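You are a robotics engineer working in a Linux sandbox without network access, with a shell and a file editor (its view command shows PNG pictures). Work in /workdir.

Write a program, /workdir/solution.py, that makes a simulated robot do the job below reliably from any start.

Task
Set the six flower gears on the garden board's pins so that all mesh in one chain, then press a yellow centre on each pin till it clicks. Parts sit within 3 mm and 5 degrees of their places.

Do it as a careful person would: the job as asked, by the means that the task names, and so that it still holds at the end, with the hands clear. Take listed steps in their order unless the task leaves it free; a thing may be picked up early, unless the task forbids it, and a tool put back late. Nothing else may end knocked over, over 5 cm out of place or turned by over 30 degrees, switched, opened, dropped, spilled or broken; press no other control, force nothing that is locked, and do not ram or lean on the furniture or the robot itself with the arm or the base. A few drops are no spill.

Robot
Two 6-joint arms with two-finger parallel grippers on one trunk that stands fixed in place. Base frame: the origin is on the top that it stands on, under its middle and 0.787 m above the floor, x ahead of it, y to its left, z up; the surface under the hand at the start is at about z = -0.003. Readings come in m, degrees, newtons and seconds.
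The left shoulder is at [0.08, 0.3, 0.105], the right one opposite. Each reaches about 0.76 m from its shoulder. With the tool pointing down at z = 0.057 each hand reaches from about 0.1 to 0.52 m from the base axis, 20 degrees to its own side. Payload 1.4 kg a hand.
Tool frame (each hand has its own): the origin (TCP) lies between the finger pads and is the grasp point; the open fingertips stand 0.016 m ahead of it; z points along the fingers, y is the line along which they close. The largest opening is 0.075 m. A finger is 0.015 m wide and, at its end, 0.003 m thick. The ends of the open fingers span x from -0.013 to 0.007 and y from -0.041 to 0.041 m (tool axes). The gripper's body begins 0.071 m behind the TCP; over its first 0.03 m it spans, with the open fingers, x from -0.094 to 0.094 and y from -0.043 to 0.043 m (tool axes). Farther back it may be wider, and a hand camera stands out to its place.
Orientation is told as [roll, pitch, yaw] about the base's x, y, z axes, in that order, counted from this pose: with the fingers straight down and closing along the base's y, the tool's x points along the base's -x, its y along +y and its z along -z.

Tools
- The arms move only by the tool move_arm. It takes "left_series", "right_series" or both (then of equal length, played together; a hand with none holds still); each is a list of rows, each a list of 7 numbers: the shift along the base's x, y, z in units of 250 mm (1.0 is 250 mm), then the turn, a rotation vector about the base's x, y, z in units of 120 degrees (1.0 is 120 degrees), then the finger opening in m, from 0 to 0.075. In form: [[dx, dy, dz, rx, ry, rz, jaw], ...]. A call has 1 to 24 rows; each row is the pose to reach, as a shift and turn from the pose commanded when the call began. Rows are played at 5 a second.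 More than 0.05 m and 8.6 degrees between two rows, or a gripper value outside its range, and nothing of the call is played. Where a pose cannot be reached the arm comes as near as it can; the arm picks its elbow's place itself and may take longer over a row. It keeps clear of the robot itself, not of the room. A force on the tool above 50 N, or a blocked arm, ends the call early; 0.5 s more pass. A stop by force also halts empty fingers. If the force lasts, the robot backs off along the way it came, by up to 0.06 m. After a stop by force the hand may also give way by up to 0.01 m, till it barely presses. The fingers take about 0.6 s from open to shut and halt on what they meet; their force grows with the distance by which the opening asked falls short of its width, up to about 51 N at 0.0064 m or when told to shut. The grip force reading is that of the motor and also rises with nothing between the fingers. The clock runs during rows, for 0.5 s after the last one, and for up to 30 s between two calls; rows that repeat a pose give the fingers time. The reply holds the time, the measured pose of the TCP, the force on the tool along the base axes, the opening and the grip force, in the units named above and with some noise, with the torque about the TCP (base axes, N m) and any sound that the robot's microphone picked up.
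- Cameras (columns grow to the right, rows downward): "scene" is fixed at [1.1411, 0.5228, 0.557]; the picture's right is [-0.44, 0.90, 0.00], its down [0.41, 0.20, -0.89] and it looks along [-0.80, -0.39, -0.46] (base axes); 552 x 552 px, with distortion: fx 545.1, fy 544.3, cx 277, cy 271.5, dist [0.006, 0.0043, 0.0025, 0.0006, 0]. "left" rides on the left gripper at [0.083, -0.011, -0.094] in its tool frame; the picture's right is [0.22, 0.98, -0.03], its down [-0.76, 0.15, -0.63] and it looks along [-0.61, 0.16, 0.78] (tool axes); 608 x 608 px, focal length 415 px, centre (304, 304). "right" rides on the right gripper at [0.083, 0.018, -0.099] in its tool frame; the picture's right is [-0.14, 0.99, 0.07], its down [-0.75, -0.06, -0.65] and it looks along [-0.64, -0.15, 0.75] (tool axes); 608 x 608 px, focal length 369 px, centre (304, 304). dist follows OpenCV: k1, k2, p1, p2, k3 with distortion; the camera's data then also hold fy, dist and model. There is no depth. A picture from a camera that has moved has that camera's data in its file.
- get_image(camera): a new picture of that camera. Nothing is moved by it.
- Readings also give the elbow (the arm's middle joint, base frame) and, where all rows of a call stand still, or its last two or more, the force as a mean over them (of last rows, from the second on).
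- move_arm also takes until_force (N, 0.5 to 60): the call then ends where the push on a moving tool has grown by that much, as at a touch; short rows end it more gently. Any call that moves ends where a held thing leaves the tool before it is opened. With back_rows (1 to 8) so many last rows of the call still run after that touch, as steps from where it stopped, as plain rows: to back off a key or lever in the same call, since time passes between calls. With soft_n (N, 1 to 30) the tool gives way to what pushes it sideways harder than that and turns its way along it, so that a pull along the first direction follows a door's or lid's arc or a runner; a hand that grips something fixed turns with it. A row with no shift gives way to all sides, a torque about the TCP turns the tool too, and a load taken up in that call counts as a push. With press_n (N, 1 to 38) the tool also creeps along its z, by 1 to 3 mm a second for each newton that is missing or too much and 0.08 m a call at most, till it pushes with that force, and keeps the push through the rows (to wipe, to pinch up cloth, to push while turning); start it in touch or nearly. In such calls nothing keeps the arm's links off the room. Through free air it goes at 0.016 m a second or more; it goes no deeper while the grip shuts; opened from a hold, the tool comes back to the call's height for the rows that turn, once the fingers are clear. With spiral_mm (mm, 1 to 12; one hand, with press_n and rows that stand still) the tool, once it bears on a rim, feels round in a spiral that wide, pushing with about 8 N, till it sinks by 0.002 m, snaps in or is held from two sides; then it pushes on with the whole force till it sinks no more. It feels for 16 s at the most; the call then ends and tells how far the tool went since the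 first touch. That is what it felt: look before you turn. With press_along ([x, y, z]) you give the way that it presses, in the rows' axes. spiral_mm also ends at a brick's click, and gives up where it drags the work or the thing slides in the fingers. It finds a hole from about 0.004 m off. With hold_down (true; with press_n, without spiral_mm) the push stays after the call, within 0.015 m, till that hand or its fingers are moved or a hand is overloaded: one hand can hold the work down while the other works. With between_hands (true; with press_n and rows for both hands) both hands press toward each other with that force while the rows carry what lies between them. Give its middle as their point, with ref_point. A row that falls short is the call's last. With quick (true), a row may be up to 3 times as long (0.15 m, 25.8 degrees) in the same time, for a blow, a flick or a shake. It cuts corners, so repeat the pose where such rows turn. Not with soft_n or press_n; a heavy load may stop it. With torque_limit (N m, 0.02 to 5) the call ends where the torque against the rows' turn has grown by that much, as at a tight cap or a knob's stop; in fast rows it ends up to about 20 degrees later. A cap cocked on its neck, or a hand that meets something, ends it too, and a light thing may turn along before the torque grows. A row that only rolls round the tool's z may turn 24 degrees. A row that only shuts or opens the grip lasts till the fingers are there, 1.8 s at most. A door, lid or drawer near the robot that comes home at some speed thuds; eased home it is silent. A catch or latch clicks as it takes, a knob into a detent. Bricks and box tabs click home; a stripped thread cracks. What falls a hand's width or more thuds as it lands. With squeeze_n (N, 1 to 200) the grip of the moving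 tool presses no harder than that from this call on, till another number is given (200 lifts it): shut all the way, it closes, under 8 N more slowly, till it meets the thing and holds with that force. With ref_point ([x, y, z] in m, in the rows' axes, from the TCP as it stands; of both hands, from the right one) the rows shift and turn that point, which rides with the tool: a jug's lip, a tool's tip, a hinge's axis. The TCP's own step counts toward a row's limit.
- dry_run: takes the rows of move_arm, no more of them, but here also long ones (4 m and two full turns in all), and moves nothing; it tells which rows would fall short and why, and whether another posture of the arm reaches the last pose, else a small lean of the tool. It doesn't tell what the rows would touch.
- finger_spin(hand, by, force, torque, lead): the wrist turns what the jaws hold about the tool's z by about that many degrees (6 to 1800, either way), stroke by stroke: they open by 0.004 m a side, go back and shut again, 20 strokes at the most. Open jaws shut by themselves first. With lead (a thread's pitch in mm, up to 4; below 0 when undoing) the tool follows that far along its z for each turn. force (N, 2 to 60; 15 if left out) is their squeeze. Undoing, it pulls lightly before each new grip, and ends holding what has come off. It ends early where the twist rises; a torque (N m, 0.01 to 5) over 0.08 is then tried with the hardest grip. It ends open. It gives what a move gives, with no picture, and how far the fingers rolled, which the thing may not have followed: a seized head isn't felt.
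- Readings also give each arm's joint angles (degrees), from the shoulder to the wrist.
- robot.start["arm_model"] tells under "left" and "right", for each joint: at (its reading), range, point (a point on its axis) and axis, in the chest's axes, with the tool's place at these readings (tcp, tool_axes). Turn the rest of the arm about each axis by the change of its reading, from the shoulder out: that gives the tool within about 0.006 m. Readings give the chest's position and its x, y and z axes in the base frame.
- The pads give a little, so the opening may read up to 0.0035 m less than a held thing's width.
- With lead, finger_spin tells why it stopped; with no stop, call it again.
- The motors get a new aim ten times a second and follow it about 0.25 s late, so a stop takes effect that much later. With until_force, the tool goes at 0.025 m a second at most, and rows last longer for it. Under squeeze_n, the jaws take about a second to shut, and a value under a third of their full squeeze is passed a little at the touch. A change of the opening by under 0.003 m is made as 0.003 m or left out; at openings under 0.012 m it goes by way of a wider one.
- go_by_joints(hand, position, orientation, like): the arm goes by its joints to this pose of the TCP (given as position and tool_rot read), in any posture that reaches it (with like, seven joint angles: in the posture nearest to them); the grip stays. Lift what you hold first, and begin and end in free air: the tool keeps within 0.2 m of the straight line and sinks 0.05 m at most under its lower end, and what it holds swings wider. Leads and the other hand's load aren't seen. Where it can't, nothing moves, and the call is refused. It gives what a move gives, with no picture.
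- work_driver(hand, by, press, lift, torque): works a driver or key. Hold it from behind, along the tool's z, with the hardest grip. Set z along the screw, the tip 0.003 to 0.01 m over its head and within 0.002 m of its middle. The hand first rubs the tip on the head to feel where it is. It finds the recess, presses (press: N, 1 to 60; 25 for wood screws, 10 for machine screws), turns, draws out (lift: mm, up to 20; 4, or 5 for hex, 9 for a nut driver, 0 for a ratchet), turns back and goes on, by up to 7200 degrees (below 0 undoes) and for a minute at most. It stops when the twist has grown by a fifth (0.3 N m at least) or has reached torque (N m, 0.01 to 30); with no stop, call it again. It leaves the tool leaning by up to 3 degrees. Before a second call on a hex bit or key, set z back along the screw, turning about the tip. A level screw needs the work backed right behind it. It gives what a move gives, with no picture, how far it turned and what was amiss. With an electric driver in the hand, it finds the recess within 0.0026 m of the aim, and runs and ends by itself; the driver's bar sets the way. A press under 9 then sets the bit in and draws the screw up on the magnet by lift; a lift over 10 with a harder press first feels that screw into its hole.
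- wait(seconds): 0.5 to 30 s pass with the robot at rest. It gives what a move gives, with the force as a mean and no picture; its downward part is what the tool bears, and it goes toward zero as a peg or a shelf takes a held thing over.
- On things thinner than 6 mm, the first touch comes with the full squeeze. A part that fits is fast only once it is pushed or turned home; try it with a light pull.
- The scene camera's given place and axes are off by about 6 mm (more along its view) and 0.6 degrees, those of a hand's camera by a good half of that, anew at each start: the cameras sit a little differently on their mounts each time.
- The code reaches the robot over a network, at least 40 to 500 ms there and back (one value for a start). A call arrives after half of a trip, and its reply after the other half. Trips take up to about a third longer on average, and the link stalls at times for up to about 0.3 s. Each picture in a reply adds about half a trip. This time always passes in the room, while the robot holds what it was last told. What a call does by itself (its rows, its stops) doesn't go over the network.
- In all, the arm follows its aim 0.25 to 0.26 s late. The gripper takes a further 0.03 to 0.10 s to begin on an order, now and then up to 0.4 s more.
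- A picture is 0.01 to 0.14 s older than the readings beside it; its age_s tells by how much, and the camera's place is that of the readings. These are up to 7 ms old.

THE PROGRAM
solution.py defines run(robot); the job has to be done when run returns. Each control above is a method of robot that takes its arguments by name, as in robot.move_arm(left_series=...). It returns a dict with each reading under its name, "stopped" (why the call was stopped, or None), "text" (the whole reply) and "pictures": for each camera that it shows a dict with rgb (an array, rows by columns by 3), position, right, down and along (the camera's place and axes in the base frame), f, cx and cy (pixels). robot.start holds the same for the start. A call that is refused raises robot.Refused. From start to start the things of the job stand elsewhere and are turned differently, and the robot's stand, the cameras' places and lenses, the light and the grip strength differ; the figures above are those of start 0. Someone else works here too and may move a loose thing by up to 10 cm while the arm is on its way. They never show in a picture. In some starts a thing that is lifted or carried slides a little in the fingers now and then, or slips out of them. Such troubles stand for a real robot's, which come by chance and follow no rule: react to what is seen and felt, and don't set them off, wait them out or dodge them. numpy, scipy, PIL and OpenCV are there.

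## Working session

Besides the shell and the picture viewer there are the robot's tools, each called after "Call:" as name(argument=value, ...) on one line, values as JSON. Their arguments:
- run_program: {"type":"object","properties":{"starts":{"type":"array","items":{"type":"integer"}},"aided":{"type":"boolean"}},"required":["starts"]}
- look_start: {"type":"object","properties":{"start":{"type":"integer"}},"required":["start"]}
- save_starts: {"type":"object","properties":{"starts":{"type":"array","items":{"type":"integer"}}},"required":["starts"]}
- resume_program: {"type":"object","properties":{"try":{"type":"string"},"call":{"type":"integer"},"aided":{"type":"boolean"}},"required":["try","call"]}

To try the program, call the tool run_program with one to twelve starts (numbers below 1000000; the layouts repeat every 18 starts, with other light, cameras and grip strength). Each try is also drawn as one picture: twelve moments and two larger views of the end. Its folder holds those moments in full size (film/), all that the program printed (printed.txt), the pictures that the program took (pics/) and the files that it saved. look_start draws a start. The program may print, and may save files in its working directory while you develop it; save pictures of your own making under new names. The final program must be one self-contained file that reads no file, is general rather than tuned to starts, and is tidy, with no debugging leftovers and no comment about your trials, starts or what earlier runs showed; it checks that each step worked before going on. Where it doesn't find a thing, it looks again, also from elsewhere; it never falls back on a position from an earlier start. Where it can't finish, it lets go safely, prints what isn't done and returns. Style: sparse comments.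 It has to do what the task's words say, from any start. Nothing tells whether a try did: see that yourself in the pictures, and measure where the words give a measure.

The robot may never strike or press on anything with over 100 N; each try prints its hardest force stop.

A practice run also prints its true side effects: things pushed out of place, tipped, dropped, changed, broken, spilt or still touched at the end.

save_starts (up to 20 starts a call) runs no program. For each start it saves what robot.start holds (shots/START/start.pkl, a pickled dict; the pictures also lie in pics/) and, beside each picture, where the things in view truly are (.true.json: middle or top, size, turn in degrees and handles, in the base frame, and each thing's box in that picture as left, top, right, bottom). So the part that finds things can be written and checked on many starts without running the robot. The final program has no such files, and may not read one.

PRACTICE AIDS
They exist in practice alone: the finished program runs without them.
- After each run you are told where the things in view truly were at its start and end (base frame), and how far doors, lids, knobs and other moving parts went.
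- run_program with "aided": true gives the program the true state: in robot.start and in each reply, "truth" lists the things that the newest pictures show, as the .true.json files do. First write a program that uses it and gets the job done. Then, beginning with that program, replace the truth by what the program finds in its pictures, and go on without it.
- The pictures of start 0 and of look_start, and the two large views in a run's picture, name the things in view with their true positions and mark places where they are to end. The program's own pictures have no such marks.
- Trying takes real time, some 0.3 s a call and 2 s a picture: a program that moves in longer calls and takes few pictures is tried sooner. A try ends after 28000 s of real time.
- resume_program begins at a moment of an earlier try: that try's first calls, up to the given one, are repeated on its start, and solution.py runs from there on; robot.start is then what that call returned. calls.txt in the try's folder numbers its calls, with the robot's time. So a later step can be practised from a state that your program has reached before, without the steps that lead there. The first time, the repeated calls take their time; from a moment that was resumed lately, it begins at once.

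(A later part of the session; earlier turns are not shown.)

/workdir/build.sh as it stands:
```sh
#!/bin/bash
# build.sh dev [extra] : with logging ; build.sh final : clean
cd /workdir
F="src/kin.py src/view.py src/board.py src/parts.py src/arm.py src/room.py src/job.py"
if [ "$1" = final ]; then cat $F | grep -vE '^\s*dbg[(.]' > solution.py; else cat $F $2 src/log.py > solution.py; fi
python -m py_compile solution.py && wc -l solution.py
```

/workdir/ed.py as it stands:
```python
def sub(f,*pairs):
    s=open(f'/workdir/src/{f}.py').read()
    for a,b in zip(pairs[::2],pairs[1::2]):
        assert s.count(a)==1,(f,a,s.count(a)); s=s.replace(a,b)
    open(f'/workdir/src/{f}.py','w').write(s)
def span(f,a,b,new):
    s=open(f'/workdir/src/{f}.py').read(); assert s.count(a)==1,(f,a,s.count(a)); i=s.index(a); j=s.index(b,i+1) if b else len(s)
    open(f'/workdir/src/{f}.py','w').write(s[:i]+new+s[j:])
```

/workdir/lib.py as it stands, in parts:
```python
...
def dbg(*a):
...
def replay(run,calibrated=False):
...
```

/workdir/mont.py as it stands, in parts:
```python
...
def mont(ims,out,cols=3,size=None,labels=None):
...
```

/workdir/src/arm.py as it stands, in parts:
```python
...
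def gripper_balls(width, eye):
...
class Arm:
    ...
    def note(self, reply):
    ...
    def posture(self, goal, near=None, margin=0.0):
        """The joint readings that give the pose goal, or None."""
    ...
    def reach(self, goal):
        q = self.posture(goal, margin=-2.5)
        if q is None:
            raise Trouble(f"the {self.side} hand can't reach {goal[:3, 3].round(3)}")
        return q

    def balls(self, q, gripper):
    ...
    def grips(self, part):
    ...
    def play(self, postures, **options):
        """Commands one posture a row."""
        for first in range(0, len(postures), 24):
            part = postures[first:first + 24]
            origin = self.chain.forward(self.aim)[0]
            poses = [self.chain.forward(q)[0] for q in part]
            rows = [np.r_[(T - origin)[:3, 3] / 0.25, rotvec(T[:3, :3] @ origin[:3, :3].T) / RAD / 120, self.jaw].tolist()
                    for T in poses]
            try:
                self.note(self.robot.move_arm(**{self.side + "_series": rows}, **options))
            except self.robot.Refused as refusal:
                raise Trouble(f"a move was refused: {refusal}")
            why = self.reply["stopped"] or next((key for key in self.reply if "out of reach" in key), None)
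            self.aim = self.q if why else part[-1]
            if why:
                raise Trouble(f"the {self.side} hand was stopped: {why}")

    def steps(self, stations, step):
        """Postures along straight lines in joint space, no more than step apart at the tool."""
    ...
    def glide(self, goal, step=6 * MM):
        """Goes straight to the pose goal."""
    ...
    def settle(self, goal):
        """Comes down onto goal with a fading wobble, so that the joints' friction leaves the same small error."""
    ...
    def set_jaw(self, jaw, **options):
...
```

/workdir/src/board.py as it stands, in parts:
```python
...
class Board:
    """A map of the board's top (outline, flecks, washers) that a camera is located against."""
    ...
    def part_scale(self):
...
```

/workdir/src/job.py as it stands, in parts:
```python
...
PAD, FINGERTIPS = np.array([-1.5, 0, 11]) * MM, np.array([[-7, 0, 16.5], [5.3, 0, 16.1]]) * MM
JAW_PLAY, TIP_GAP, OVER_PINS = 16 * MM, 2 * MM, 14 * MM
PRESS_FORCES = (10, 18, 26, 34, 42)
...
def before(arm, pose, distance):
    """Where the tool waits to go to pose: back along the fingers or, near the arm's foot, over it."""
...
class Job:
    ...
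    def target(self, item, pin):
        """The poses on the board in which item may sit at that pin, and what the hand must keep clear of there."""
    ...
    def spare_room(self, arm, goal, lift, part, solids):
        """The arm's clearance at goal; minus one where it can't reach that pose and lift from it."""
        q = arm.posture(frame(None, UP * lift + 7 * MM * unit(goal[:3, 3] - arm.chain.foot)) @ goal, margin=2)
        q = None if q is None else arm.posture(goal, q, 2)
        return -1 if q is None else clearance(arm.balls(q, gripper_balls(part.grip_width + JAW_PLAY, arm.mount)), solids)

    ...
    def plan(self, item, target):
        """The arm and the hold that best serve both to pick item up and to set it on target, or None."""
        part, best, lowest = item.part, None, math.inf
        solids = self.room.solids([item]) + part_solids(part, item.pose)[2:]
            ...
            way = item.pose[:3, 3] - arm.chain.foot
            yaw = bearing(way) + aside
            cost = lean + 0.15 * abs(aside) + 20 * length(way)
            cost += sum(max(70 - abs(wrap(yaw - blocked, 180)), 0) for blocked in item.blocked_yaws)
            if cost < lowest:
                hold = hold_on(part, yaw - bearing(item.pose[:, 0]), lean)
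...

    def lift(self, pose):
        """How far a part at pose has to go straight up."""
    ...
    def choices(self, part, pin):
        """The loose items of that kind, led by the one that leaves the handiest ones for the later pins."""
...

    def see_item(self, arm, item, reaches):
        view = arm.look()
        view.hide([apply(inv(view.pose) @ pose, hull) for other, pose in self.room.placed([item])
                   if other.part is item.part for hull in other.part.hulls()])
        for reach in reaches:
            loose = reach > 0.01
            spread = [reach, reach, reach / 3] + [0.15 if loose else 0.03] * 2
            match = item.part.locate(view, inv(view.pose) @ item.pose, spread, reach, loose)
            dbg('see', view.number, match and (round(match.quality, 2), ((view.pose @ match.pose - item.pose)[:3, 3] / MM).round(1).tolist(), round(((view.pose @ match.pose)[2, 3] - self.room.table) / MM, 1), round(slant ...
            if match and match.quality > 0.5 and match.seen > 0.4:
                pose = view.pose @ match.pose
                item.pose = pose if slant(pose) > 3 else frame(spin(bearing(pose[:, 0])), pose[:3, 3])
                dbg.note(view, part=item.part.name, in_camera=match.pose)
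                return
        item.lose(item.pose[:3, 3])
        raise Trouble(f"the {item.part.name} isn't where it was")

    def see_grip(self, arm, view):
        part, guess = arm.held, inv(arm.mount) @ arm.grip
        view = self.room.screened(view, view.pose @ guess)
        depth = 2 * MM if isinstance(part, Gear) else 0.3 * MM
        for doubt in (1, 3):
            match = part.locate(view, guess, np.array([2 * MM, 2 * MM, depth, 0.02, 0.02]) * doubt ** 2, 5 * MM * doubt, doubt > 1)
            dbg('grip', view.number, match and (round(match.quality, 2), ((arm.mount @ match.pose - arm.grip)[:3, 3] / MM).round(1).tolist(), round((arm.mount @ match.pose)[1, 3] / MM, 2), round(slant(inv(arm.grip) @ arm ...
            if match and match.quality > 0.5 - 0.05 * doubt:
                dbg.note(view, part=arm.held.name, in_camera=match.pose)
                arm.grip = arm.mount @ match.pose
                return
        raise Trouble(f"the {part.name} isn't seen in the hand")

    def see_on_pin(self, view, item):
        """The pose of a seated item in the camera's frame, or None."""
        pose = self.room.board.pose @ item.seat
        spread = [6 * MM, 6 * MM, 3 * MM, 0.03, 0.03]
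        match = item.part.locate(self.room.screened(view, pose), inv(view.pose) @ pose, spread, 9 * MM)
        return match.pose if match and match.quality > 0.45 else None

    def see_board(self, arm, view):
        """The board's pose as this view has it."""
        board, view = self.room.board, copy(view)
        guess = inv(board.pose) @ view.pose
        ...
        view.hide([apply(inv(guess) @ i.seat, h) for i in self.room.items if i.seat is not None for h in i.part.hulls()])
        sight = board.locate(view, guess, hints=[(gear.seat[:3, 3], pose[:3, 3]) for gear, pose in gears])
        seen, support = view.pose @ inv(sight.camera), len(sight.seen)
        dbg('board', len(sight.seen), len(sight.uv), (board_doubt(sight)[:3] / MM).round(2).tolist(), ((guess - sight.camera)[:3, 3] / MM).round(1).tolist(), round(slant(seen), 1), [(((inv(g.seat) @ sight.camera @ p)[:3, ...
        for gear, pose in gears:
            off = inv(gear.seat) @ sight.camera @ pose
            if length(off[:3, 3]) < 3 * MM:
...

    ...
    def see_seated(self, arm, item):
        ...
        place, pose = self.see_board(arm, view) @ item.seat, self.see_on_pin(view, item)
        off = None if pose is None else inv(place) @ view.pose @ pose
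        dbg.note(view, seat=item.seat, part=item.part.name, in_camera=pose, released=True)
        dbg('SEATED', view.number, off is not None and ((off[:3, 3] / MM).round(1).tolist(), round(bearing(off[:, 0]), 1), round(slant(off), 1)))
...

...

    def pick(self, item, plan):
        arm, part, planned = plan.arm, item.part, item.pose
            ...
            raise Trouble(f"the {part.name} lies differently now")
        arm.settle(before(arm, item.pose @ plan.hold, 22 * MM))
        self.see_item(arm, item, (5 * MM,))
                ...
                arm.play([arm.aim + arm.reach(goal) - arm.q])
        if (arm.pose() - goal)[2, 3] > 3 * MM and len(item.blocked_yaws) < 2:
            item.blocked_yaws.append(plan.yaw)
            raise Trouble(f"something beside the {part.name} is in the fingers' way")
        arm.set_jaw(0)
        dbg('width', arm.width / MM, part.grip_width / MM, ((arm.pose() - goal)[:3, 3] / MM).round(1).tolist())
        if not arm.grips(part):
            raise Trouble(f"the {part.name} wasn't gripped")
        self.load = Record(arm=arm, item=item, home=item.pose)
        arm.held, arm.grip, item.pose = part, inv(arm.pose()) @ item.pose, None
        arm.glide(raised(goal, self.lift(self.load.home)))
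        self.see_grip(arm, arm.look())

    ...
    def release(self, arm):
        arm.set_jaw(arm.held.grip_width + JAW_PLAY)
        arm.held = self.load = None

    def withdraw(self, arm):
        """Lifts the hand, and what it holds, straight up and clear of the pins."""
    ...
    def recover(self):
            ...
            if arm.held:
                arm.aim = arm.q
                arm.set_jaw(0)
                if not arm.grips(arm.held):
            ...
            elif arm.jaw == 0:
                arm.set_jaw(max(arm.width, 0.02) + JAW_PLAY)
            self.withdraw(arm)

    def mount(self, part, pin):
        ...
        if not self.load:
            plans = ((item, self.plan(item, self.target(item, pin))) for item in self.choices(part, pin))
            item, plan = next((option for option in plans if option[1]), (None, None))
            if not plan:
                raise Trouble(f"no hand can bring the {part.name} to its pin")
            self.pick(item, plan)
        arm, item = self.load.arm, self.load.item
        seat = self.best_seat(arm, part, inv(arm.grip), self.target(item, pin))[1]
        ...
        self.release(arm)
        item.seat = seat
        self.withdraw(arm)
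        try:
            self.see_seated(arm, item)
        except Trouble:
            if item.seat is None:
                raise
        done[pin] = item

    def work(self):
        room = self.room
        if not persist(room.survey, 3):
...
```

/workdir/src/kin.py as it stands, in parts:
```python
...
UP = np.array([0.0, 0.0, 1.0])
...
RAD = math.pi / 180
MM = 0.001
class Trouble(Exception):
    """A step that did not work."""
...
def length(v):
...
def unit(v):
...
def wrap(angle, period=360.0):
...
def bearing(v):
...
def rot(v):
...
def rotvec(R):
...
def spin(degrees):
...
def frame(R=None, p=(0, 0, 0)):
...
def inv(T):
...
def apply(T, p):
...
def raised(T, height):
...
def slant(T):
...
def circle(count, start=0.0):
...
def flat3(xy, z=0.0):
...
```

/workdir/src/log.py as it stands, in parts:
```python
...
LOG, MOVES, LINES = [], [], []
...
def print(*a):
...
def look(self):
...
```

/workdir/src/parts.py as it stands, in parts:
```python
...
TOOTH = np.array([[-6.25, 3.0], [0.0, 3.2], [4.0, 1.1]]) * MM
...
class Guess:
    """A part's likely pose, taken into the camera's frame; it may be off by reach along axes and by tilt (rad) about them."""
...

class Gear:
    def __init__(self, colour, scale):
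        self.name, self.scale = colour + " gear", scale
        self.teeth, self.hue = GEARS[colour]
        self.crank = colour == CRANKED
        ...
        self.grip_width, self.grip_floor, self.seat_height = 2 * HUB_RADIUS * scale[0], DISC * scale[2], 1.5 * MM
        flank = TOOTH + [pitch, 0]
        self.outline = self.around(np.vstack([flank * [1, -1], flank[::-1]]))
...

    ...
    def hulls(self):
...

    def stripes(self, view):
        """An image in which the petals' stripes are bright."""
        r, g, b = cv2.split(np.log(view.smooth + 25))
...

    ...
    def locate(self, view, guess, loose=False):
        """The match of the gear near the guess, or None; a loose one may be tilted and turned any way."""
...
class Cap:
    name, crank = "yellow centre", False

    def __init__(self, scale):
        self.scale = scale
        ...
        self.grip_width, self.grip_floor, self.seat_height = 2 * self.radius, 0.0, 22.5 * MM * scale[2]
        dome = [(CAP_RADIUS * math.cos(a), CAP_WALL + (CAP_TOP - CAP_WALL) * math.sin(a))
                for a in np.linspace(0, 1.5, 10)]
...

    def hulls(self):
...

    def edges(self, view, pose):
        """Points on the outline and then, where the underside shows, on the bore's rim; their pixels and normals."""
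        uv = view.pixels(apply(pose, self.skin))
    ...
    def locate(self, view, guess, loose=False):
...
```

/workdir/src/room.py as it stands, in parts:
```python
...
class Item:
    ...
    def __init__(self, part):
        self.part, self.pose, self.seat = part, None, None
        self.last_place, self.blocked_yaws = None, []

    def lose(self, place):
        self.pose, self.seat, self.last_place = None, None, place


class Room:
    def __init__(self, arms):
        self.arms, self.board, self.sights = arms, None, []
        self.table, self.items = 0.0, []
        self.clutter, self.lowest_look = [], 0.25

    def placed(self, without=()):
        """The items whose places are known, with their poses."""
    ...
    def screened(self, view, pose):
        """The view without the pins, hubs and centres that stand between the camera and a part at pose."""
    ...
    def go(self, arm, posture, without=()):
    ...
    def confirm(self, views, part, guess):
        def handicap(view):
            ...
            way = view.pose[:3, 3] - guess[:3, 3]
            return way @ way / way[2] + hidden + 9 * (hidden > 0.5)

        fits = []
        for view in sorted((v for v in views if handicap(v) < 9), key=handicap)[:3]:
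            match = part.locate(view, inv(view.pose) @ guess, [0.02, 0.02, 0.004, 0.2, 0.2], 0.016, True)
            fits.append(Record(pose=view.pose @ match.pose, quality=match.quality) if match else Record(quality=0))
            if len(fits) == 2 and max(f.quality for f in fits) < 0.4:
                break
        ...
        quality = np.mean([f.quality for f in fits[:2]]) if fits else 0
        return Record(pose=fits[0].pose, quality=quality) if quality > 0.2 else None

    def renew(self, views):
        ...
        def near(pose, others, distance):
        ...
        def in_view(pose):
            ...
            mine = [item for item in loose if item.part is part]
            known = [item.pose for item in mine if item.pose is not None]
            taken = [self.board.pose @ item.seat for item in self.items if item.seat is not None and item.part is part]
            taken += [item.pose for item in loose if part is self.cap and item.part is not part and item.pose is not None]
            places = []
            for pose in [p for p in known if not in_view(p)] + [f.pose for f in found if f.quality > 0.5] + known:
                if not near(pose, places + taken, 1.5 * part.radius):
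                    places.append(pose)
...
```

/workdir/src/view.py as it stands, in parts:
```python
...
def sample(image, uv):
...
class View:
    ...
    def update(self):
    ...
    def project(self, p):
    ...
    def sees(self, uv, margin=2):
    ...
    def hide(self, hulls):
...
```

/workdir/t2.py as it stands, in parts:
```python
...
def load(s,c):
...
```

```bash
cd /workdir && cat lib.py t34.py t37.py show.py crop.py; ls; ls runs 2>/dev/null | tail -30
```

```text
import pickle,glob,os,time,sys
from mont import mont
VERB=[1]
def dbg(*a):
    if VERB[0]: print(*[round(x,3) if isinstance(x,float) else x for x in a])
for _n in ('kin','view','board','parts','arm','room','job'):
    if os.path.exists(f'/workdir/src/{_n}.py'): exec(compile(open(f'/workdir/src/{_n}.py').read(),f'src/{_n}.py','exec'))
np.set_printoptions(precision=2,suppress=True,linewidth=170)
def probe(run):
    D=pickle.load(open(f'runs/{run}/log.pkl','rb')); L=D['log']; M={}
    for l in L:
        if l['tag']=='scene': continue
        if l['tag']=='start':
            v=View(l['pic'])
            m0=inv(l['T'])@v.pose; m,ok=find_mount(v,m0,l['width']); M[l['side']]=(m0,m)
            assert ok<1.2
        l['M']=M[l['side']]
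    return L
def mkview(l):
    v=View(l['pic']); m0,m=l['M']
    v.tool=v.pose@inv(m0); v.pose=v.tool@m; v.mount=m
    v.clear=~grow(v.cover([apply(inv(m),h) for h in gripper_hulls(l['width'])]),3)
    return v
def outline(im,mask,col=(255,0,0)):
    cs,_=cv2.findContours(mask.astype('uint8'),cv2.RETR_LIST,cv2.CHAIN_APPROX_NONE); cv2.drawContours(im,cs,-1,col,1); return im
class Fake:
    class Refused(Exception): pass
    def __init__(s,start): s.start=start
    def get_image(s,camera): return {'pictures':{camera:s.pic}}
def replay(run,calibrated=False):
    D=pickle.load(open(f'runs/{run}/log.pkl','rb')); R=Fake(D['start']); arms={s:Arm(R,s) for s in('left','right')}
    def view(i):
        l=D['log'][i]; a=arms[l['side']]; a.q=l['q']; a.width=l['width']; R.pic=dict(l['pic'])
        if R.pic['rgb'].ndim<3: R.pic['rgb']=cv2.imdecode(R.pic['rgb'],-1)
        if calibrated: a.error=l['error']; a.mount=l['mount']
        v=a.look(); v.log=l; v.number=i; return v
    return D,list(arms.values()),view
def truths(D):
    T={}
    for l in [D['start']]+D['log']:
        for t in l.get('truth') or []: T[(t['name'],str(t.get('centre')))]=t
    return list(T.values())
View.rgb=property(lambda s:np.frombuffer(s.raw[0],np.uint8).reshape(s.raw[1]).copy())
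dbg.note=lambda *a,**k:None
from lib import *
# re-run see_grip/see_board on logged views
dbg.note=lambda *a,**k:None
def rebuild(r,upto):
    D,arms,view=replay(r,True); b=Board(frame(),1); vars(b).update(D['board'])
    job=Job.__new__(Job); job.arms=arms; job.room=room=Room(arms); job.gears={}; job.caps={}; room.board=b; job.load=None
    room.gears=[Gear(c,b.part_scale()) for c in b.colours]; room.cap=Cap(b.part_scale()); P={p.name:p for p in room.gears+[room.cap]}
    room.table=b.pose[2,3]-BOARD_HEIGHT*b.pin_height/PIN_HEIGHT
    for l in D['log'][:upto+1]:
        if l.get('released'):
            it=Item(P[l['part']]); it.seat=l['seat']; room.items.append(it)
            if 'gear' in l['part']: job.gears[room.gears.index(it.part)]=it
    v=view(upto); l=v.log; v.arm.held=P.get(l['held']); v.arm.grip=l['grip']
    for k in range(upto,-1,-1):
        if 'camera' in D['log'][k]:
            b.pose=view(k).pose@inv(D['log'][k]['camera']); break
    return job,view(upto)
if __name__=='__main__':
  for a in sys.argv[1:]:
    if '_' in a: r=a; continue
    job,v=rebuild(r,int(a)); t=time.time()
    try:
        if v.arm.held: job.see_grip(v.arm,v)
        job.see_board(v.arm,v)
    except Trouble as e: print(e)
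    print(a,'%.2fs'%(time.time()-t))
from lib import *
import resource
dbg.note=lambda *a,**k:None
def survey(r):
    D,arms,view=replay(r); room=Room(arms)
    n=[i for i,l in enumerate(D['log']) if 'pick' in l['tag']][0]
    V=[view(i) for i in range(n)]; it=iter(V[:24]); rest=iter(V[24:])
    room.sweep=lambda arm:[next(it) for _ in range(12)]; room.peer=lambda *a:next(rest,None)
    for a in arms: a.play=lambda *a,**k:None
    room.survey(); return D,room,V,view
if __name__=='__main__':
  for r in sys.argv[1:]:
    t=time.process_time(); D,room,V,view=survey(r)
    print([i.pose[:3,3].round(3).tolist() for i in room.items[6:] if i.pose is not None],'cpu',time.process_time()-t,'MB',resource.getrusage(0).ru_maxrss/1e3)
from lib import *
# show.py run i j k ... [run i j] : montage of logged pictures
ims=[];names=[]
for a in sys.argv[1:]:
    if '_' in a: D=pickle.load(open(f'runs/{a}/log.pkl','rb'))
    else: ims.append(cv2.imdecode(D['log'][int(a)]['pic']['rgb'],-1)); names.append(a)
mont(ims,'v/a.png',min(len(ims),3 if len(ims)!=4 else 2),None,names)
from lib import *
# crop.py run i j k ... : crops round the fingertips
ims=[];names=[]
for a in sys.argv[1:]:
    if '_' in a: D=pickle.load(open(f'runs/{a}/log.pkl','rb'))
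    else:
        l=D['log'][int(a)]; im=cv2.imdecode(l['pic']['rgb'],-1); p=apply(inv(l['mount']),[0,0,0.025]); u,v=(l['pic']['f']*p[:2]/p[2]+304).astype(int)
        ims.append(cv2.resize(im[v-100:v+70,u-85:u+85],None,fx=2,fy=2,interpolation=cv2.INTER_CUBIC)); names.append(a)
mont(ims,'v/a.png',min(len(ims),4),None,names)
__pycache__
build.sh
capset6221.pkl
capset6222.pkl
crop.py
dump.py
ed.py
lg.sh
lib.py
mont.py
pics
runs
shots
show.py
solution.py
src
src_old1
src_old2
src_old3
start0
t1.py
t10.py
t11.py
t12.py
t13.py
t14.py
t15.py
t16.py
t17.py
t18.py
t19.py
t2.py
t20.py
t21.py
t22.py
t23.py
t24.py
t25.py
t26.py
t27.py
t28.py
t29.py
t3.py
t30.py
t31.py
t32.py
t33.py
t34.py
t35.py
t36.py
t37.py
t38.py
t39.py
t4.py
t40.py
t5.py
t6.py
t7.py
t8.py
t9.py
tr.sh
v
010_start9
011_start1
011_start8
012_start19
012_start22
012_start23
012_start26
012_start29
012_start33
013_start0
013_start4
014_start4
015_start0
015_start4
016_start0
016_start4
017_start0
017_start4
018_start0
018_start2
018_start4
018_start5
019_start1
019_start10
019_start11
019_start3
019_start6
019_start7
019_start8
019_start9
```

```bash
cd /workdir && cat > e1.py <<'EOF'
from ed import *
sub('room',
"""            return way @ way / way[2] + hidden + 9 * (hidden > 0.5)

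        fits = []
        for view in sorted((v for v in views if handicap(v) < 9), key=handicap)[:3]:
            match = part.locate(view, inv(view.pose) @ guess, [0.02, 0.02, 0.004, 0.2, 0.2], 0.016, True)
            fits.append(Record(pose=view.pose @ match.pose, quality=match.quality) if match else Record(quality=0))
""","""            return way @ way / way[2] + hidden + (hidden > 0.5)

        fits = []
        for view in sorted((v for v in views if handicap(v) < 1.3), key=handicap)[:3]:
            fits.append(part.locate(view, Guess(view, guess, (0.016, 0.016, 0.004), part.rocking), True) or Record(quality=0))
""",
"""            places = []
            for pose in [p for p in known if not in_view(p)] + [f.pose for f in found if f.quality > 0.5] + known:
""","""            options = [(0.65 if in_view(pose) else 1, pose) for pose in known]
            options += [(f.quality, f.pose) for f in found if f.quality > part.fair + 0.15 * near(f.pose, self.mirages, 0.012)]
            places = []
            for _, pose in sorted(options, key=lambda o: -o[0]):
""",
"""        self.table, self.items = 0.0, []
""","""        self.table, self.items, self.mirages = 0.0, [], []
""")
sub('parts',
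"""class Gear:
    def __init__""","""class Gear:
    fair, rocking, play = 0.5, 0.18, 16 * MM

    def __init__""",
"""    name, crank = "yellow centre", False
""","""    name, crank = "yellow centre", False
    fair, rocking, play = 0.55, 0.03, 12 * MM
""")
sub('arm',
"""        q = self.posture(goal, margin=-2.5)
        if q is None:
            raise Trouble(f"the {self.side} hand can't reach {goal[:3, 3].round(3)}")
        return q
""","""        \"\"\"The posture for goal; at the edge of the arm's reach the tool leans a little.\"\"\"
        axis = np.cross(unit(flat3(goal[:3, 3]) - self.chain.foot), UP)
        for lean in (0, 1.5, 3, 5, 8, -3):
            q = self.posture(frame(rot(axis * lean * RAD) @ goal[:3, :3], goal[:3, 3]), margin=-2.5)
            if q is not None:
                return q
        raise Trouble(f"the {self.side} hand can't reach {goal[:3, 3].round(3)}")
""",
"""        for first in range(0, len(postures), 24):
""","""        postures = self.steps([self.aim, postures[0]], 0.04) + postures[1:]
        for first in range(0, len(postures), 24):
""")
EOF
python e1.py; cat t33.py; cat t39.py | head -40; python - <<'EOF'
import pickle
D=pickle.load(open('/workdir/runs/019_start10/log.pkl','rb'))
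print(D['log'][40].keys()); print(D['log'][40]['truth'][:2]); print(D['moves'][50]['reply'])
EOF
cat src/probe5.py src/probe_base.py
```

```text
from lib import *
ims=[];names=[]
for r in sys.argv[1:]:
    D,arms,view=replay(r,True); b=Board(frame(),1); vars(b).update(D['board']); cap=Cap(b.part_scale())
    for i,l in enumerate(D['log']):
        if l.get('part')=='yellow centre' or l['held']=='yellow centre':
            v=view(i); G=l['in_camera'] if 'in_camera' in l else inv(l['mount'])@l['grip']
            m=cap.locate(v,G,[3*MM,3*MM,10*MM],5*MM)
            if not m: print(i,None); continue
            off=''
            if 'camera' in l: off=((inv(l['seat'])@l['camera']@m.pose)[:3,3]/MM).round(1)
            print(r,i,l['held'],'q %.2f'%m.quality,((inv(G)@m.pose)[:3,3]/MM).round(1),'tool',((l['mount']@m.pose)[:3,3]/MM).round(1),off)
            c=v.pixels(apply(m.pose,[0,0,.008])).astype(int); k=3; im=cv2.resize(v.rgb[c[1]-55:c[1]+55,c[0]-55:c[0]+55],None,fx=k,fy=k,interpolation=cv2.INTER_CUBIC)
            f=lambda p:((p-c+55+.5)*k-.5)
            cv2.polylines(im,[cv2.convexHull(np.round(f(v.pixels(apply(m.pose,cap.skin)))).astype(np.int32))],True,(0,255,255),1)
            for p in f(m.debug[1]): cv2.circle(im,tuple(np.round(p).astype(int)),2,(255,0,0),-1)
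            if i in(83,84,85,87,94,95,98,99): ims.append(im); names.append(str(i))
mont(ims[:12],'v/a.png',4,None,names[:12])
from lib import *
S=sum([pickle.load(open(f,'rb')) for f in glob.glob('capset*.pkl')],[])
def mk(s):
    v=View(dict(s['pic'],rgb=cv2.imdecode(s['pic']['rgb'],-1))); v.clear=np.unpackbits(s['clear'])[:v.clear.size].reshape(v.clear.shape)>0; return v
def crop(v,pose,h=28,k=2.4):
    c=v.pixels(apply(pose,[0,0,.008])); return cv2.resize(cv2.getRectSubPix(v.rgb,(2*h,2*h),tuple(map(float,c))),None,fx=k,fy=k,interpolation=cv2.INTER_CUBIC)
if __name__=='__main__':
    F=sorted([s for s in S if s['d']>.025],key=lambda s:-s['q'])[:30]+sorted([s for s in S if s['d']<.012],key=lambda s:s['q'])[:20]
    mont([crop(mk(s),s['pose']) for s in F],'v/a.png',10,None,['%s %.2f'%(s['r'][9:],s['q']) for s in F]); print(len(S))
dict_keys(['side', 'q', 'pic', 'truth', 'width', 'call', 'error', 'mount', 'tag', 'held', 'grip', 'part', 'in_camera'])
[{'name': 'garden board', 'centre': [0.449, 0.168, 0.023], 'size': [0.293, 0.166, 0.057], 'yaw': -171.0, 'tilt': 0, 'foot_top_z': [-0.006, 0.051]}, {'name': 'red flower gear', 'centre': [0.269, -0.2, 0.016], 'size': [0.086, 0.086, 0.033], 'yaw': -58.0, 'tilt': 0, 'foot_top_z': [-0.001, 0.032]}]
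{'stopped': None, 'text': "time: 178.2\nleft_position: [0.3573, 0.5307, 0.0745]\nleft_tool_rot: [-0.6, -3.5, 34.3]\nleft_contact_force: [0.6, 0.3, 0.9]\nleft_wrist_torque: [-0.03, 0.05, -0.04]\nleft_width: 0.0371\nleft_gripper_force: 0.0\nleft_joint angles: [-37.8, 30.5, 0.0, 76.8, 69.3, 89.1, -3.5]\nleft_elbow: [0.1822, 0.394, 0.332]\nright_position: [0.3089, -0.4146, 0.2672]\nright_tool_rot: [-0.1, -27.9, -25.2]\nright_contact_force: [0.2, -0.2, 0.9]\nright_wrist_torque: [0.01, 0.0, 0.0]\nright_width: 0.0751\nright_gripper_force: 0.1\nright_joint angles: [-24.6, -7.3, 0.0, 79.2, 80.3, 90.3, 0.5]\nright_elbow: [0.0479, -0.2941, 0.3671]\nleft joints allow a turn about the tool's z of: [120.0, -120.0]\nchest position: [-0.0001, 0.0001, 0.105]\nchest axes: [[1.0, 0.0, 0.0], [0.0, 1.0, 0.0], [0.0, 0.0, 1.0]]", 'time': 178.2, 'left_position': [0.3573, 0.5307, 0.0745], 'left_tool_rot': [-0.6, -3.5, 34.3], 'left_contact_force': [0.6, 0.3, 0.9], 'left_wrist_torque': [-0.03, 0.05, -0.04], 'left_width': 0.0371, 'left_gripper_force': 0.0, 'left_joint angles': [-37.8, 30.5, 0.0, 76.8, 69.3, 89.1, -3.5], 'left_elbow': [0.1822, 0.394, 0.332], 'right_position': [0.3089, -0.4146, 0.2672], 'right_tool_rot': [-0.1, -27.9, -25.2], 'right_contact_force': [0.2, -0.2, 0.9], 'right_wrist_torque': [0.01, 0.0, 0.0], 'right_width': 0.0751, 'right_gripper_force': 0.1, 'right_joint angles': [-24.6, -7.3, 0.0, 79.2, 80.3, 90.3, 0.5], 'right_elbow': [0.0479, -0.2941, 0.3671], "left joints allow a turn about the tool's z of": [120.0, -120.0], 'chest position': [-0.0001, 0.0001, 0.105], 'chest axes': [[1.0, 0.0, 0.0], [0.0, 1.0, 0.0], [0.0, 0.0, 1.0]]}
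def run(robot):
    import pickle
    rng=np.random.default_rng(int(robot.start['left_position'][2]*1e4)); out=[]
    for side in('left','right'):
        a=Arm(robot,side); origin=a.chain.forward(a.aim)[0]; n=0
        while n<350:
            yaw=rng.uniform(-100,100); r=rng.uniform(0.08,0.3); z=rng.uniform(0.01,0.25)
            T=frame(tool_axes(yaw+rng.uniform(-100,100)*rng.uniform(),rng.uniform(-10,40)),a.chain.foot+spin(yaw)@[r,0,z])
            q=a.posture(T)
            if q is None: continue
            T=a.chain.forward(q)[0]; n+=1
            row=np.r_[(T-origin)[:3,3]/0.25,rotvec(T[:3,:3]@origin[:3,:3].T)/RAD/120,0.04].tolist()
            rep=robot.dry_run(**{side+'_series':[row]})
            out.append((side,q,{k:v for k,v in rep.items() if k not in('pictures','truth')}))
    pickle.dump(dict(start=robot.start,out=out),open('dry.pkl','wb'))
    print(out[0][2])
from scipy.spatial.transform import Rotation

import pickle
class Arm:
    def __init__(s, robot, side):
        s.robot, s.side = robot, side
        s.chain = Chain(robot.start["arm_model"][side], np.array(robot.start["chest position"]))
        s.jaw = 0.075
        s.log=[]
        s.note(robot.start)
    def note(s, r):
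        s.r=r
        s.T = frame(Rotation.from_euler('xyz', r[s.side+'_tool_rot'], degrees=True).as_matrix() @ FINGERS_DOWN, r[s.side+'_position'])
        s.q = np.array(r[s.side+'_joint angles'])[Chain.JOINTS]
        s.width = r[s.side+'_width']; s.force=np.array(r[s.side+'_contact_force'])
        return r
    def shift(s, d, w=(0,0,0), jaw=None, step=0.03, hold=0, **kw):
        if jaw is not None: s.jaw=jaw
        d=np.asarray(d,float); w=np.asarray(w,float)
        n = max(1, math.ceil(np.linalg.norm(d)/step), math.ceil(np.linalg.norm(w)/RAD/7))
        n=min(n,24-hold)
        rows=[[*map(float,d*k/n/0.25), *map(float,w*k/n/RAD/120), s.jaw] for k in range(1,n+1)]
        rows+= [rows[-1]]*hold
        r=s.note(s.robot.move_arm(**{s.side+'_series':rows}, **kw))
        extra={k:v for k,v in r.items() if not (k.startswith('left_') or k.startswith('right_') or k.startswith('chest') or k in('text','time','truth','pictures') or 'allow a turn' in k) and v is not None}
        if extra: print('   extra',extra)
        return r
    def goto(s, T, **kw):
        return s.shift(T[:3,3]-s.T[:3,3], rotvec(T[:3,:3]@s.T[:3,:3].T), **kw)
    def pose(s, p, lean, dyaw=0):
        yaw=math.degrees(math.atan2(p[1]-s.chain.foot[1], p[0]-s.chain.foot[0]))
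        return frame(tool_axes(yaw+dyaw,lean),p)
    def look(s, tag='', cam=None):
        r=s.robot.get_image(camera=cam or s.side)
        s.log.append(dict(tag=tag,pic=r['pictures'][cam or s.side],T=s.T.copy(),q=s.q.copy(),width=s.width,truth=r.get('truth'),side=s.side))
        return s.log[-1]
def find(r,name):
    return [t for t in r['truth'] if t['name'].startswith(name)]
```

```bash
cd /workdir && cat > e2.py <<'EOF'
from ed import *
sub('parts',
"""    def edges(self, view, pose):
""","""    def walls(self, view, pose):
        \"\"\"Bearings along which straight edges, such as a tray's rim, run close by the centre.\"\"\"
        view, shade, out = copy(view), np.log(view.smooth + 20), circle(72)[:, None, None]
        view.hide([apply(inv(view.pose) @ pose, self.skin)])
        lines = pose[:3, 3] + MM * (5 * UP + out * np.arange(9, 22)[:, None, None] + np.cross(UP, out) * np.arange(-27, 28, 3)[:, None])
        inner, outer = (view.project(lines + side * MM * out) for side in (-1.2, 1.2))
        seen = view.sees(inner) & view.sees(outer)
        step = np.ma.array(sample(shade, outer) - sample(shade, inner), mask=np.stack([~seen] * 3, -1))
        strength = (length(np.ma.median(step, axis=2).filled(0)) * (seen.sum(2) > 7)).max(1)
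        strongest = np.max([np.roll(strength, k) for k in range(-10, 11)], axis=0)
        dbg.walls = strength
        return [5 * k + 90 for k in np.nonzero((strength == strongest) & (strength > max(0.12, 0.4 * strength.max())))[0]]

    def edges(self, view, pose):
""")
EOF
python e2.py; cat > t41.py <<'EOF'
from lib import *
ims=[];names=[]
for r in sys.argv[1:]:
    D,arms,view=replay(r,True); b=Board(frame(),1); vars(b).update(D['board']); cap=Cap(b.part_scale()); last=-9
    for i,l in enumerate(D['log']):
        if l.get('part')=='yellow centre' and 'see_item' in l['tag']:
            if i==last+1: continue
            last=i
            v=view(i); P=v.pose@l['in_camera']; P=frame(None,P[:3,3])
            m=cap.locate(v,Guess(v,P,(.016,.016,.005),.03))
            if not m: print(i,None); continue
            t=time.time(); w=cap.walls(v,m.pose); t=time.time()-t
            im=v.rgb
            for y in w:
                o=spin(y-90)@[1,0,0]; a=spin(y)@[1,0,0]; p=v.project(m.pose[:3,3]+o*.028+np.array([a,-a])*.012).astype(int); cv2.line(im,tuple(p[0]),tuple(p[1]),(255,0,0),2)
            c=v.project(m.pose[:3,3]); ims.append(cv2.getRectSubPix(im,(150,150),tuple(map(float,c)))); names.append('%d %.2f %.2f'%(i,m.quality,dbg.walls.max()))
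print(t)
mont(ims[:42],'v/a.png',7,None,names[:42])
EOF
python t41.py 018_start2 018_start0 018_start4 018_start5 019_start10 019_start3 019_start1 019_start7
```

```text
0.00626373291015625
```

View /workdir/v/a.png

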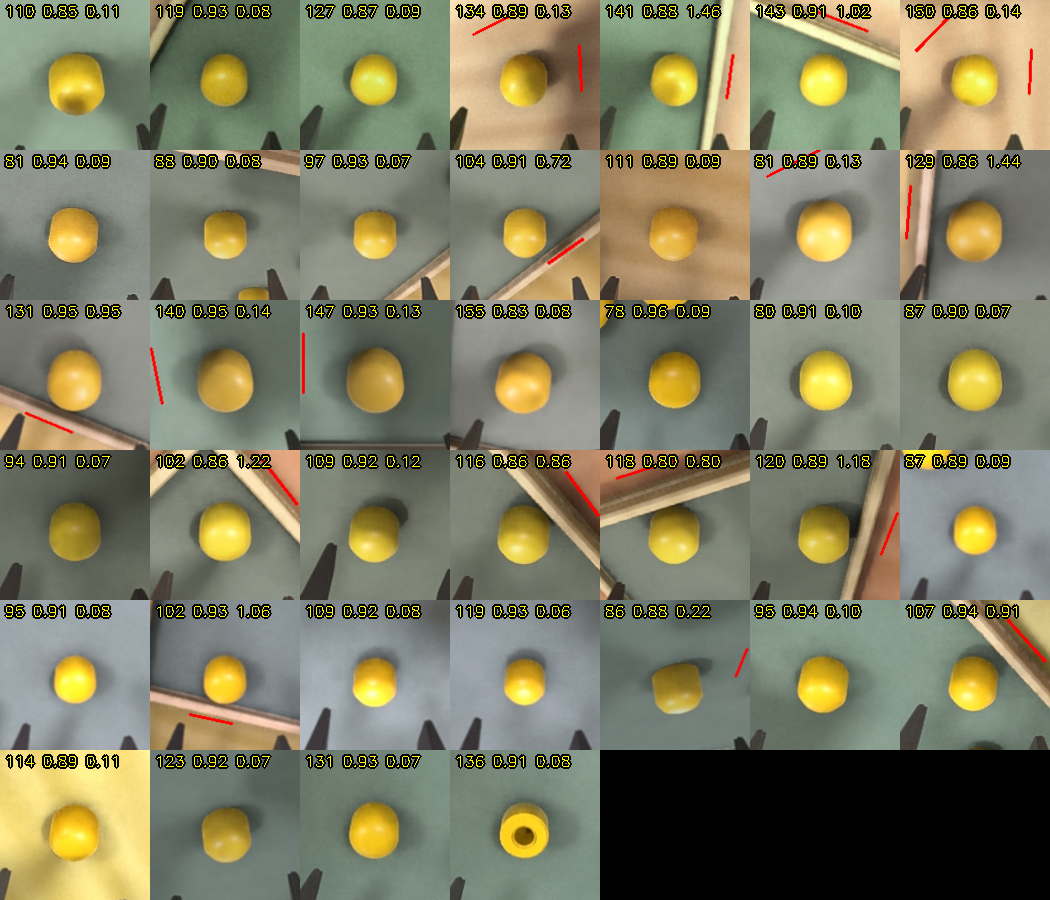

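```bash
cd /workdir && cat > e3.py <<'EOF'
from ed import *
sub('parts',"max(0.12, 0.4 * strength.max())","0.3",
"""        dbg.walls = strength
""","",
"""    def stripes(self, view):
""","""    def walls(self, view, pose):
        return []

    def stripes(self, view):
""")
sub('room',
"""        self.last_place, self.blocked_yaws = None, []

    def lose(self, place):
        self.pose, self.seat, self.last_place = None, None, place
""","""        self.last_place, self.walls, self.failed_yaws = None, [], []

    def lose(self, place):
        self.pose, self.seat, self.last_place, self.failed_yaws = None, None, place, []

    def hindrance(self, yaw):
        \"\"\"A cost for gripping across a rim, or in a way that has failed.\"\"\"
        return sum(max(70 - abs(wrap(yaw - bad, 180)), 0) for bad in self.walls + self.failed_yaws)
""",
"""            fits.append(part.locate(view, Guess(view, guess, (0.016, 0.016, 0.004), part.rocking), True) or Record(quality=0))
""","""            match = part.locate(view, Guess(view, guess, (0.016, 0.016, 0.004), part.rocking), True)
            fits.append(Record(pose=match.pose, quality=match.quality, view=view) if match else Record(quality=0))
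""",
"""        return Record(pose=fits[0].pose, quality=quality) if quality > 0.2 else None
""","""        return Record(pose=fits[0].pose, quality=quality, walls=part.walls(fits[0].view, fits[0].pose)) if quality > 0.3 else None
""",
"""            known = [item.pose for item in mine if item.pose is not None]
""","",
"""            options = [(0.65 if in_view(pose) else 1, pose) for pose in known]
            options += [(f.quality, f.pose) for f in found if f.quality > part.fair + 0.15 * near(f.pose, self.mirages, 0.012)]
            places = []
            for _, pose in sorted(options, key=lambda o: -o[0]):
                if not near(pose, places + taken, 1.5 * part.radius):
                    places.append(pose)
            for item, pose in zip(sorted(mine, key=lambda i: i.pose is None), places + [None] * len(mine)):
                item.pose = pose
""","""            options = [f for f in found if f.quality > part.fair + 0.15 * near(f.pose, self.mirages, 0.012)]
            options += [Record(pose=i.pose, quality=0.65 if in_view(i.pose) else 1, walls=i.walls) for i in mine if i.pose is not None]
            mine.sort(key=lambda item: item.pose is not None)
            for item in mine:
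                item.pose = None
            for option in sorted(options, key=lambda o: -o.quality):
                if mine and not near(option.pose, taken, 1.5 * part.radius):
                    item = mine.pop()
                    item.pose, item.walls = option.pose, option.walls
                    taken.append(item.pose)
""")
sub('job',
"JAW_PLAY, TIP_GAP, OVER_PINS = 16 * MM, 2 * MM, 14 * MM","TIP_GAP, OVER_PINS = 2 * MM, 14 * MM",
"gripper_balls(part.grip_width + JAW_PLAY, arm.mount)","gripper_balls(part.opening, arm.mount)",
"""            cost = lean + 0.15 * abs(aside) + 20 * length(way)
            cost += sum(max(70 - abs(wrap(yaw - blocked, 180)), 0) for blocked in item.blocked_yaws)
""","""            cost = lean + 0.15 * abs(aside) + 20 * length(way) + item.hindrance(yaw)
            cost += part.crank * max(abs(wrap(yaw - bearing(item.pose[:, 0]))) - 140, 0) * (0.1 + lean / 50)
""")
sub('parts',"fair, rocking, play = 0.5, 0.18, 16 * MM","fair, rocking = 0.5, 0.18","fair, rocking, play = 0.55, 0.03, 12 * MM","fair, rocking = 0.55, 0.03",
"""        flank = TOOTH""","""        self.opening = self.grip_width + 16 * MM
        flank = TOOTH""",
"""        dome = [""","""        self.opening = self.grip_width + 12 * MM
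        dome = [""")
span('job','    def see_item(','    def see_board(','''    def see_item(self, arm, item, reaches):
        part, view = item.part, arm.look()
        view.hide([apply(inv(view.pose) @ pose, hull) for other, pose in self.room.placed([item])
                   if other.part is part for hull in part.hulls()])
        for reach in reaches:
            loose = reach > 0.01
            match = part.locate(view, Guess(view, item.pose, (reach, reach, 5 * MM), part.rocking if loose else 0.03), loose)
            dbg('see', view.number, match and (round(match.quality, 2), ((match.pose - item.pose)[:3, 3] / MM).round(1).tolist(), round((match.pose[2, 3] - self.room.table) / MM, 1), round(slant(match.pose), 1), part.walls(view, match.pose)))
            if match and match.quality > part.fair and match.seen > 0.4:
                pose = match.pose
                item.pose = pose if slant(pose) > 3 else frame(spin(bearing(pose[:, 0])), pose[:3, 3])
                item.walls = part.walls(view, pose) if loose else item.walls
                dbg.note(view, part=item.part.name, in_camera=inv(view.pose) @ match.pose)
                return
        self.room.mirages.append(item.pose)
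        item.lose(item.pose[:3, 3])
        raise Trouble(f"the {part.name} isn't where it was")

    def see_grip(self, arm, view):
        """Updates how the held part lies in the fingers, where it shows well enough."""
        part, tool = arm.held, arm.pose()
        if not arm.grips(part):
            raise Trouble(f"the {part.name} isn't held any more")
        view, best = self.room.screened(view, tool @ arm.grip), Record(quality=0.4, pose=tool @ arm.grip)
        for reach, tilt in (((3, 0.5, 2), (0.02, 0.04, 0.02)), ((12, 1, 6), (0.05, 0.3, 0.05))):
            match = part.locate(view, Guess(view, tool @ arm.grip, np.array(reach) * MM, tilt, tool[:3, :3]), reach[0] > 10)
            dbg('grip', view.number, match and (round(match.quality, 2), ((inv(tool) @ match.pose - arm.grip)[:3, 3] / MM).round(1).tolist(), round((inv(tool) @ match.pose)[1, 3] / MM, 2), round(slant(inv(tool @ arm.grip) @ match.pose), 1)), arm.width / MM)
            if match and match.quality > best.quality + 0.05:
                best = match
            if best.quality > 0.65:
                break
        dbg.note(view, part=arm.held.name, in_camera=inv(view.pose) @ best.pose)
        arm.grip = inv(tool) @ best.pose

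    def see_on_pin(self, view, gear):
        """The pose of a seated gear as this view has it, or None."""
        pose = self.room.board.pose @ gear.seat
        match = gear.part.locate(self.room.screened(view, pose), Guess(view, pose, (8 * MM, 8 * MM, 3 * MM), 0.03))
        return match.pose if match and match.quality > 0.45 else None

''')
sub('job',
"hints=[(gear.seat[:3, 3], pose[:3, 3]) for gear, pose in gears])","hints=[(gear.seat[:3, 3], (inv(view.pose) @ pose)[:3, 3]) for gear, pose in gears])",
"[(((inv(g.seat) @ sight.camera @ p)[:3, 3] / MM).round(1).tolist(), round(bearing((inv(g.seat) @ sight.camera @ p)[:, 0]), 1)) for g, p in gears]","[(((inv(seen @ g.seat) @ p)[:3, 3] / MM).round(1).tolist(), round(bearing((inv(seen @ g.seat) @ p)[:, 0]), 1)) for g, p in gears]",
"off = inv(gear.seat) @ sight.camera @ pose","off = inv(seen @ gear.seat) @ pose",
"inv(place) @ view.pose @ pose","inv(place) @ pose",
"in_camera=pose, released=True","in_camera=None if pose is None else inv(view.pose) @ pose, released=True")
span('job','    def pick(','        arm.settle(before','''    def approach(self, part, pin):
        """Chooses an item for the pin and brings a hand before it; gives the item and the plan."""
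        for _ in range(4):
            items = self.choices(part, pin)
            plans = ((item, self.plan(item, self.target(item, pin))) for item in items)
            item, plan = next((option for option in plans if option[1]), (items[0], None))
            if not plan:
                item.lose(item.pose[:3, 3])
                raise Trouble(f"no hand can bring the {part.name} to its pin")
            arm, planned, hindrance = plan.arm, item.pose, item.hindrance(plan.yaw)
            arm.jaw = part.opening
            self.room.go(arm, arm.reach(before(arm, item.pose @ plan.hold, 50 * MM)))
            self.see_item(arm, item, (16 * MM, 45 * MM))
            change = inv(planned) @ item.pose
            if length(change[:2, 3]) < 12 * MM and length(rotvec(change[:3, :3])) < 15 * RAD and item.hindrance(plan.yaw) < hindrance + 15:
                return item, plan
        raise Trouble(f"the {part.name} doesn't lie still")

    def pick(self, item, plan):
        arm, part = plan.arm, item.part
''')
sub('job',
"""and len(item.blocked_yaws) < 2:
            item.blocked_yaws.append(plan.yaw)
""","""and len(item.failed_yaws) < 2:
            item.failed_yaws.append(plan.yaw)
""",
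"""        if not arm.grips(part):
            raise Trouble(f"the {part.name} wasn't gripped")
""","""        if not arm.grips(part):
            item.failed_yaws.append(plan.yaw)
            raise Trouble(f"the {part.name} wasn't gripped")
""",
"""        arm.glide(raised(goal, self.lift(self.load.home)))
""","""        arm.grip[1, 3] = 0
        arm.glide(raised(goal, self.lift(self.load.home)))
""",
"arm.set_jaw(arm.held.grip_width + JAW_PLAY)","arm.set_jaw(arm.held.opening)",
"""                arm.aim = arm.q
""","",
"arm.set_jaw(max(arm.width, 0.02) + JAW_PLAY)","arm.set_jaw(max(arm.width, 0.02) + 12 * MM)",
"""            plans = ((item, self.plan(item, self.target(item, pin))) for item in self.choices(part, pin))
            item, plan = next((option for option in plans if option[1]), (None, None))
            if not plan:
                raise Trouble(f"no hand can bring the {part.name} to its pin")
            self.pick(item, plan)
""","""            self.pick(*self.approach(part, pin))
""",
"""        item.seat = seat
        self.withdraw(arm)
        try:
            self.see_seated(arm, item)
        except Trouble:
            if item.seat is None:
                raise
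        done[pin] = item
""","""        item.seat = seat
        try:
            self.withdraw(arm)
            if isinstance(part, Gear):
                self.see_seated(arm, item)
        except Trouble:
            if item.seat is None:
                raise
        dbg.done(item)
        done[pin] = item
""")
sub('log',"dbg.note=lambda","dbg.done=lambda item: LOG[-1].update(seat=item.seat,released=True,done=item.part.name)\ndbg.note=lambda")
EOF
python e3.py; sed -i "s/it=Item(P\[l\['part'\]\])/it=Item(P[l.get('done') or l['part']])/" t34.py; ./build.sh dev; python t37.py 019_start3 019_start10 2>&1 | cut -c1-250
```

```text
1915 solution.py
calibrate 21 0.611
calibrate 21 0.611
pins ('purple', 'pink', 'white', 'orange', 'blue', 'red') 0.055 32 0.952 [0.952, 0.952, 0.932]
found purple gear [np.float64(0.76)]
found pink gear [np.float64(0.74)]
found white gear [np.float64(0.87)]
found orange gear [np.float64(0.72)]
found blue gear [np.float64(0.77)]
found red gear [np.float64(0.7)]
found yellow centre [np.float64(0.99), np.float64(0.97), np.float64(0.96), np.float64(0.96), np.float64(0.95), np.float64(0.84)]
clutter [[0.72, -0.81, 0.19, 0.04, 0.13], [0.82, -0.73, 0.12, 0.02, 0.02], [0.84, -0.35, 0.08, 0.02, 0.0], [-0.05, -0.23, 0.12, 0.01, 0.0], [0.84, -0.17, 0.13, 0.0, 0.01], [0.82, -0.06, 0.17, 0.03, 0.02], [0.82, 0.09, 0.23, 0.08, 0.03], [0.83, 0.22, 
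[[0.328, -0.01, -0.008], [0.456, 0.417, -0.005], [0.305, 0.451, -0.002], [0.284, 0.41, -0.006], [0.326, -0.117, -0.005], [0.288, -0.159, -0.004]] cpu 29.396861487000002 MB 353.596
calibrate 19 0.679
calibrate 19 0.674
pins ('purple', 'pink', 'white', 'orange', 'blue', 'red') 0.179 47 0.981 [0.979, 0.979, 0.976]
found purple gear [np.float64(0.73)]
found pink gear [np.float64(0.65)]
found white gear [np.float64(0.85)]
found orange gear [np.float64(0.71), np.float64(0.3)]
found blue gear [np.float64(0.71)]
found red gear [np.float64(0.74)]
found yellow centre [np.float64(0.96), np.float64(0.95), np.float64(0.94), np.float64(0.94), np.float64(0.93), np.float64(0.93), np.float64(0.4), np.float64(0.31)]
clutter [[0.79, -0.06, 0.13, 0.06, 0.05], [0.82, 0.49, 0.08, 0.05, 0.02], [0.82, 0.69, 0.2, 0.11, 0.04], [0.06, 0.8, 0.13, 0.04, 0.07], [0.54, 0.81, 0.2, 0.04, 0.05], [0.19, 0.81, 0.14, 0.02, 0.0], [0.38, 0.83, 0.21, 0.02, 0.01], [0.69, 0.83, 0.1, 0.
[[0.3, 0.387, -0.006], [0.344, -0.132, -0.008], [0.426, 0.388, -0.007], [0.255, -0.049, -0.005], [0.258, -0.127, -0.007], [0.353, 0.431, -0.006]] cpu 26.542796495 MB 472.572
```

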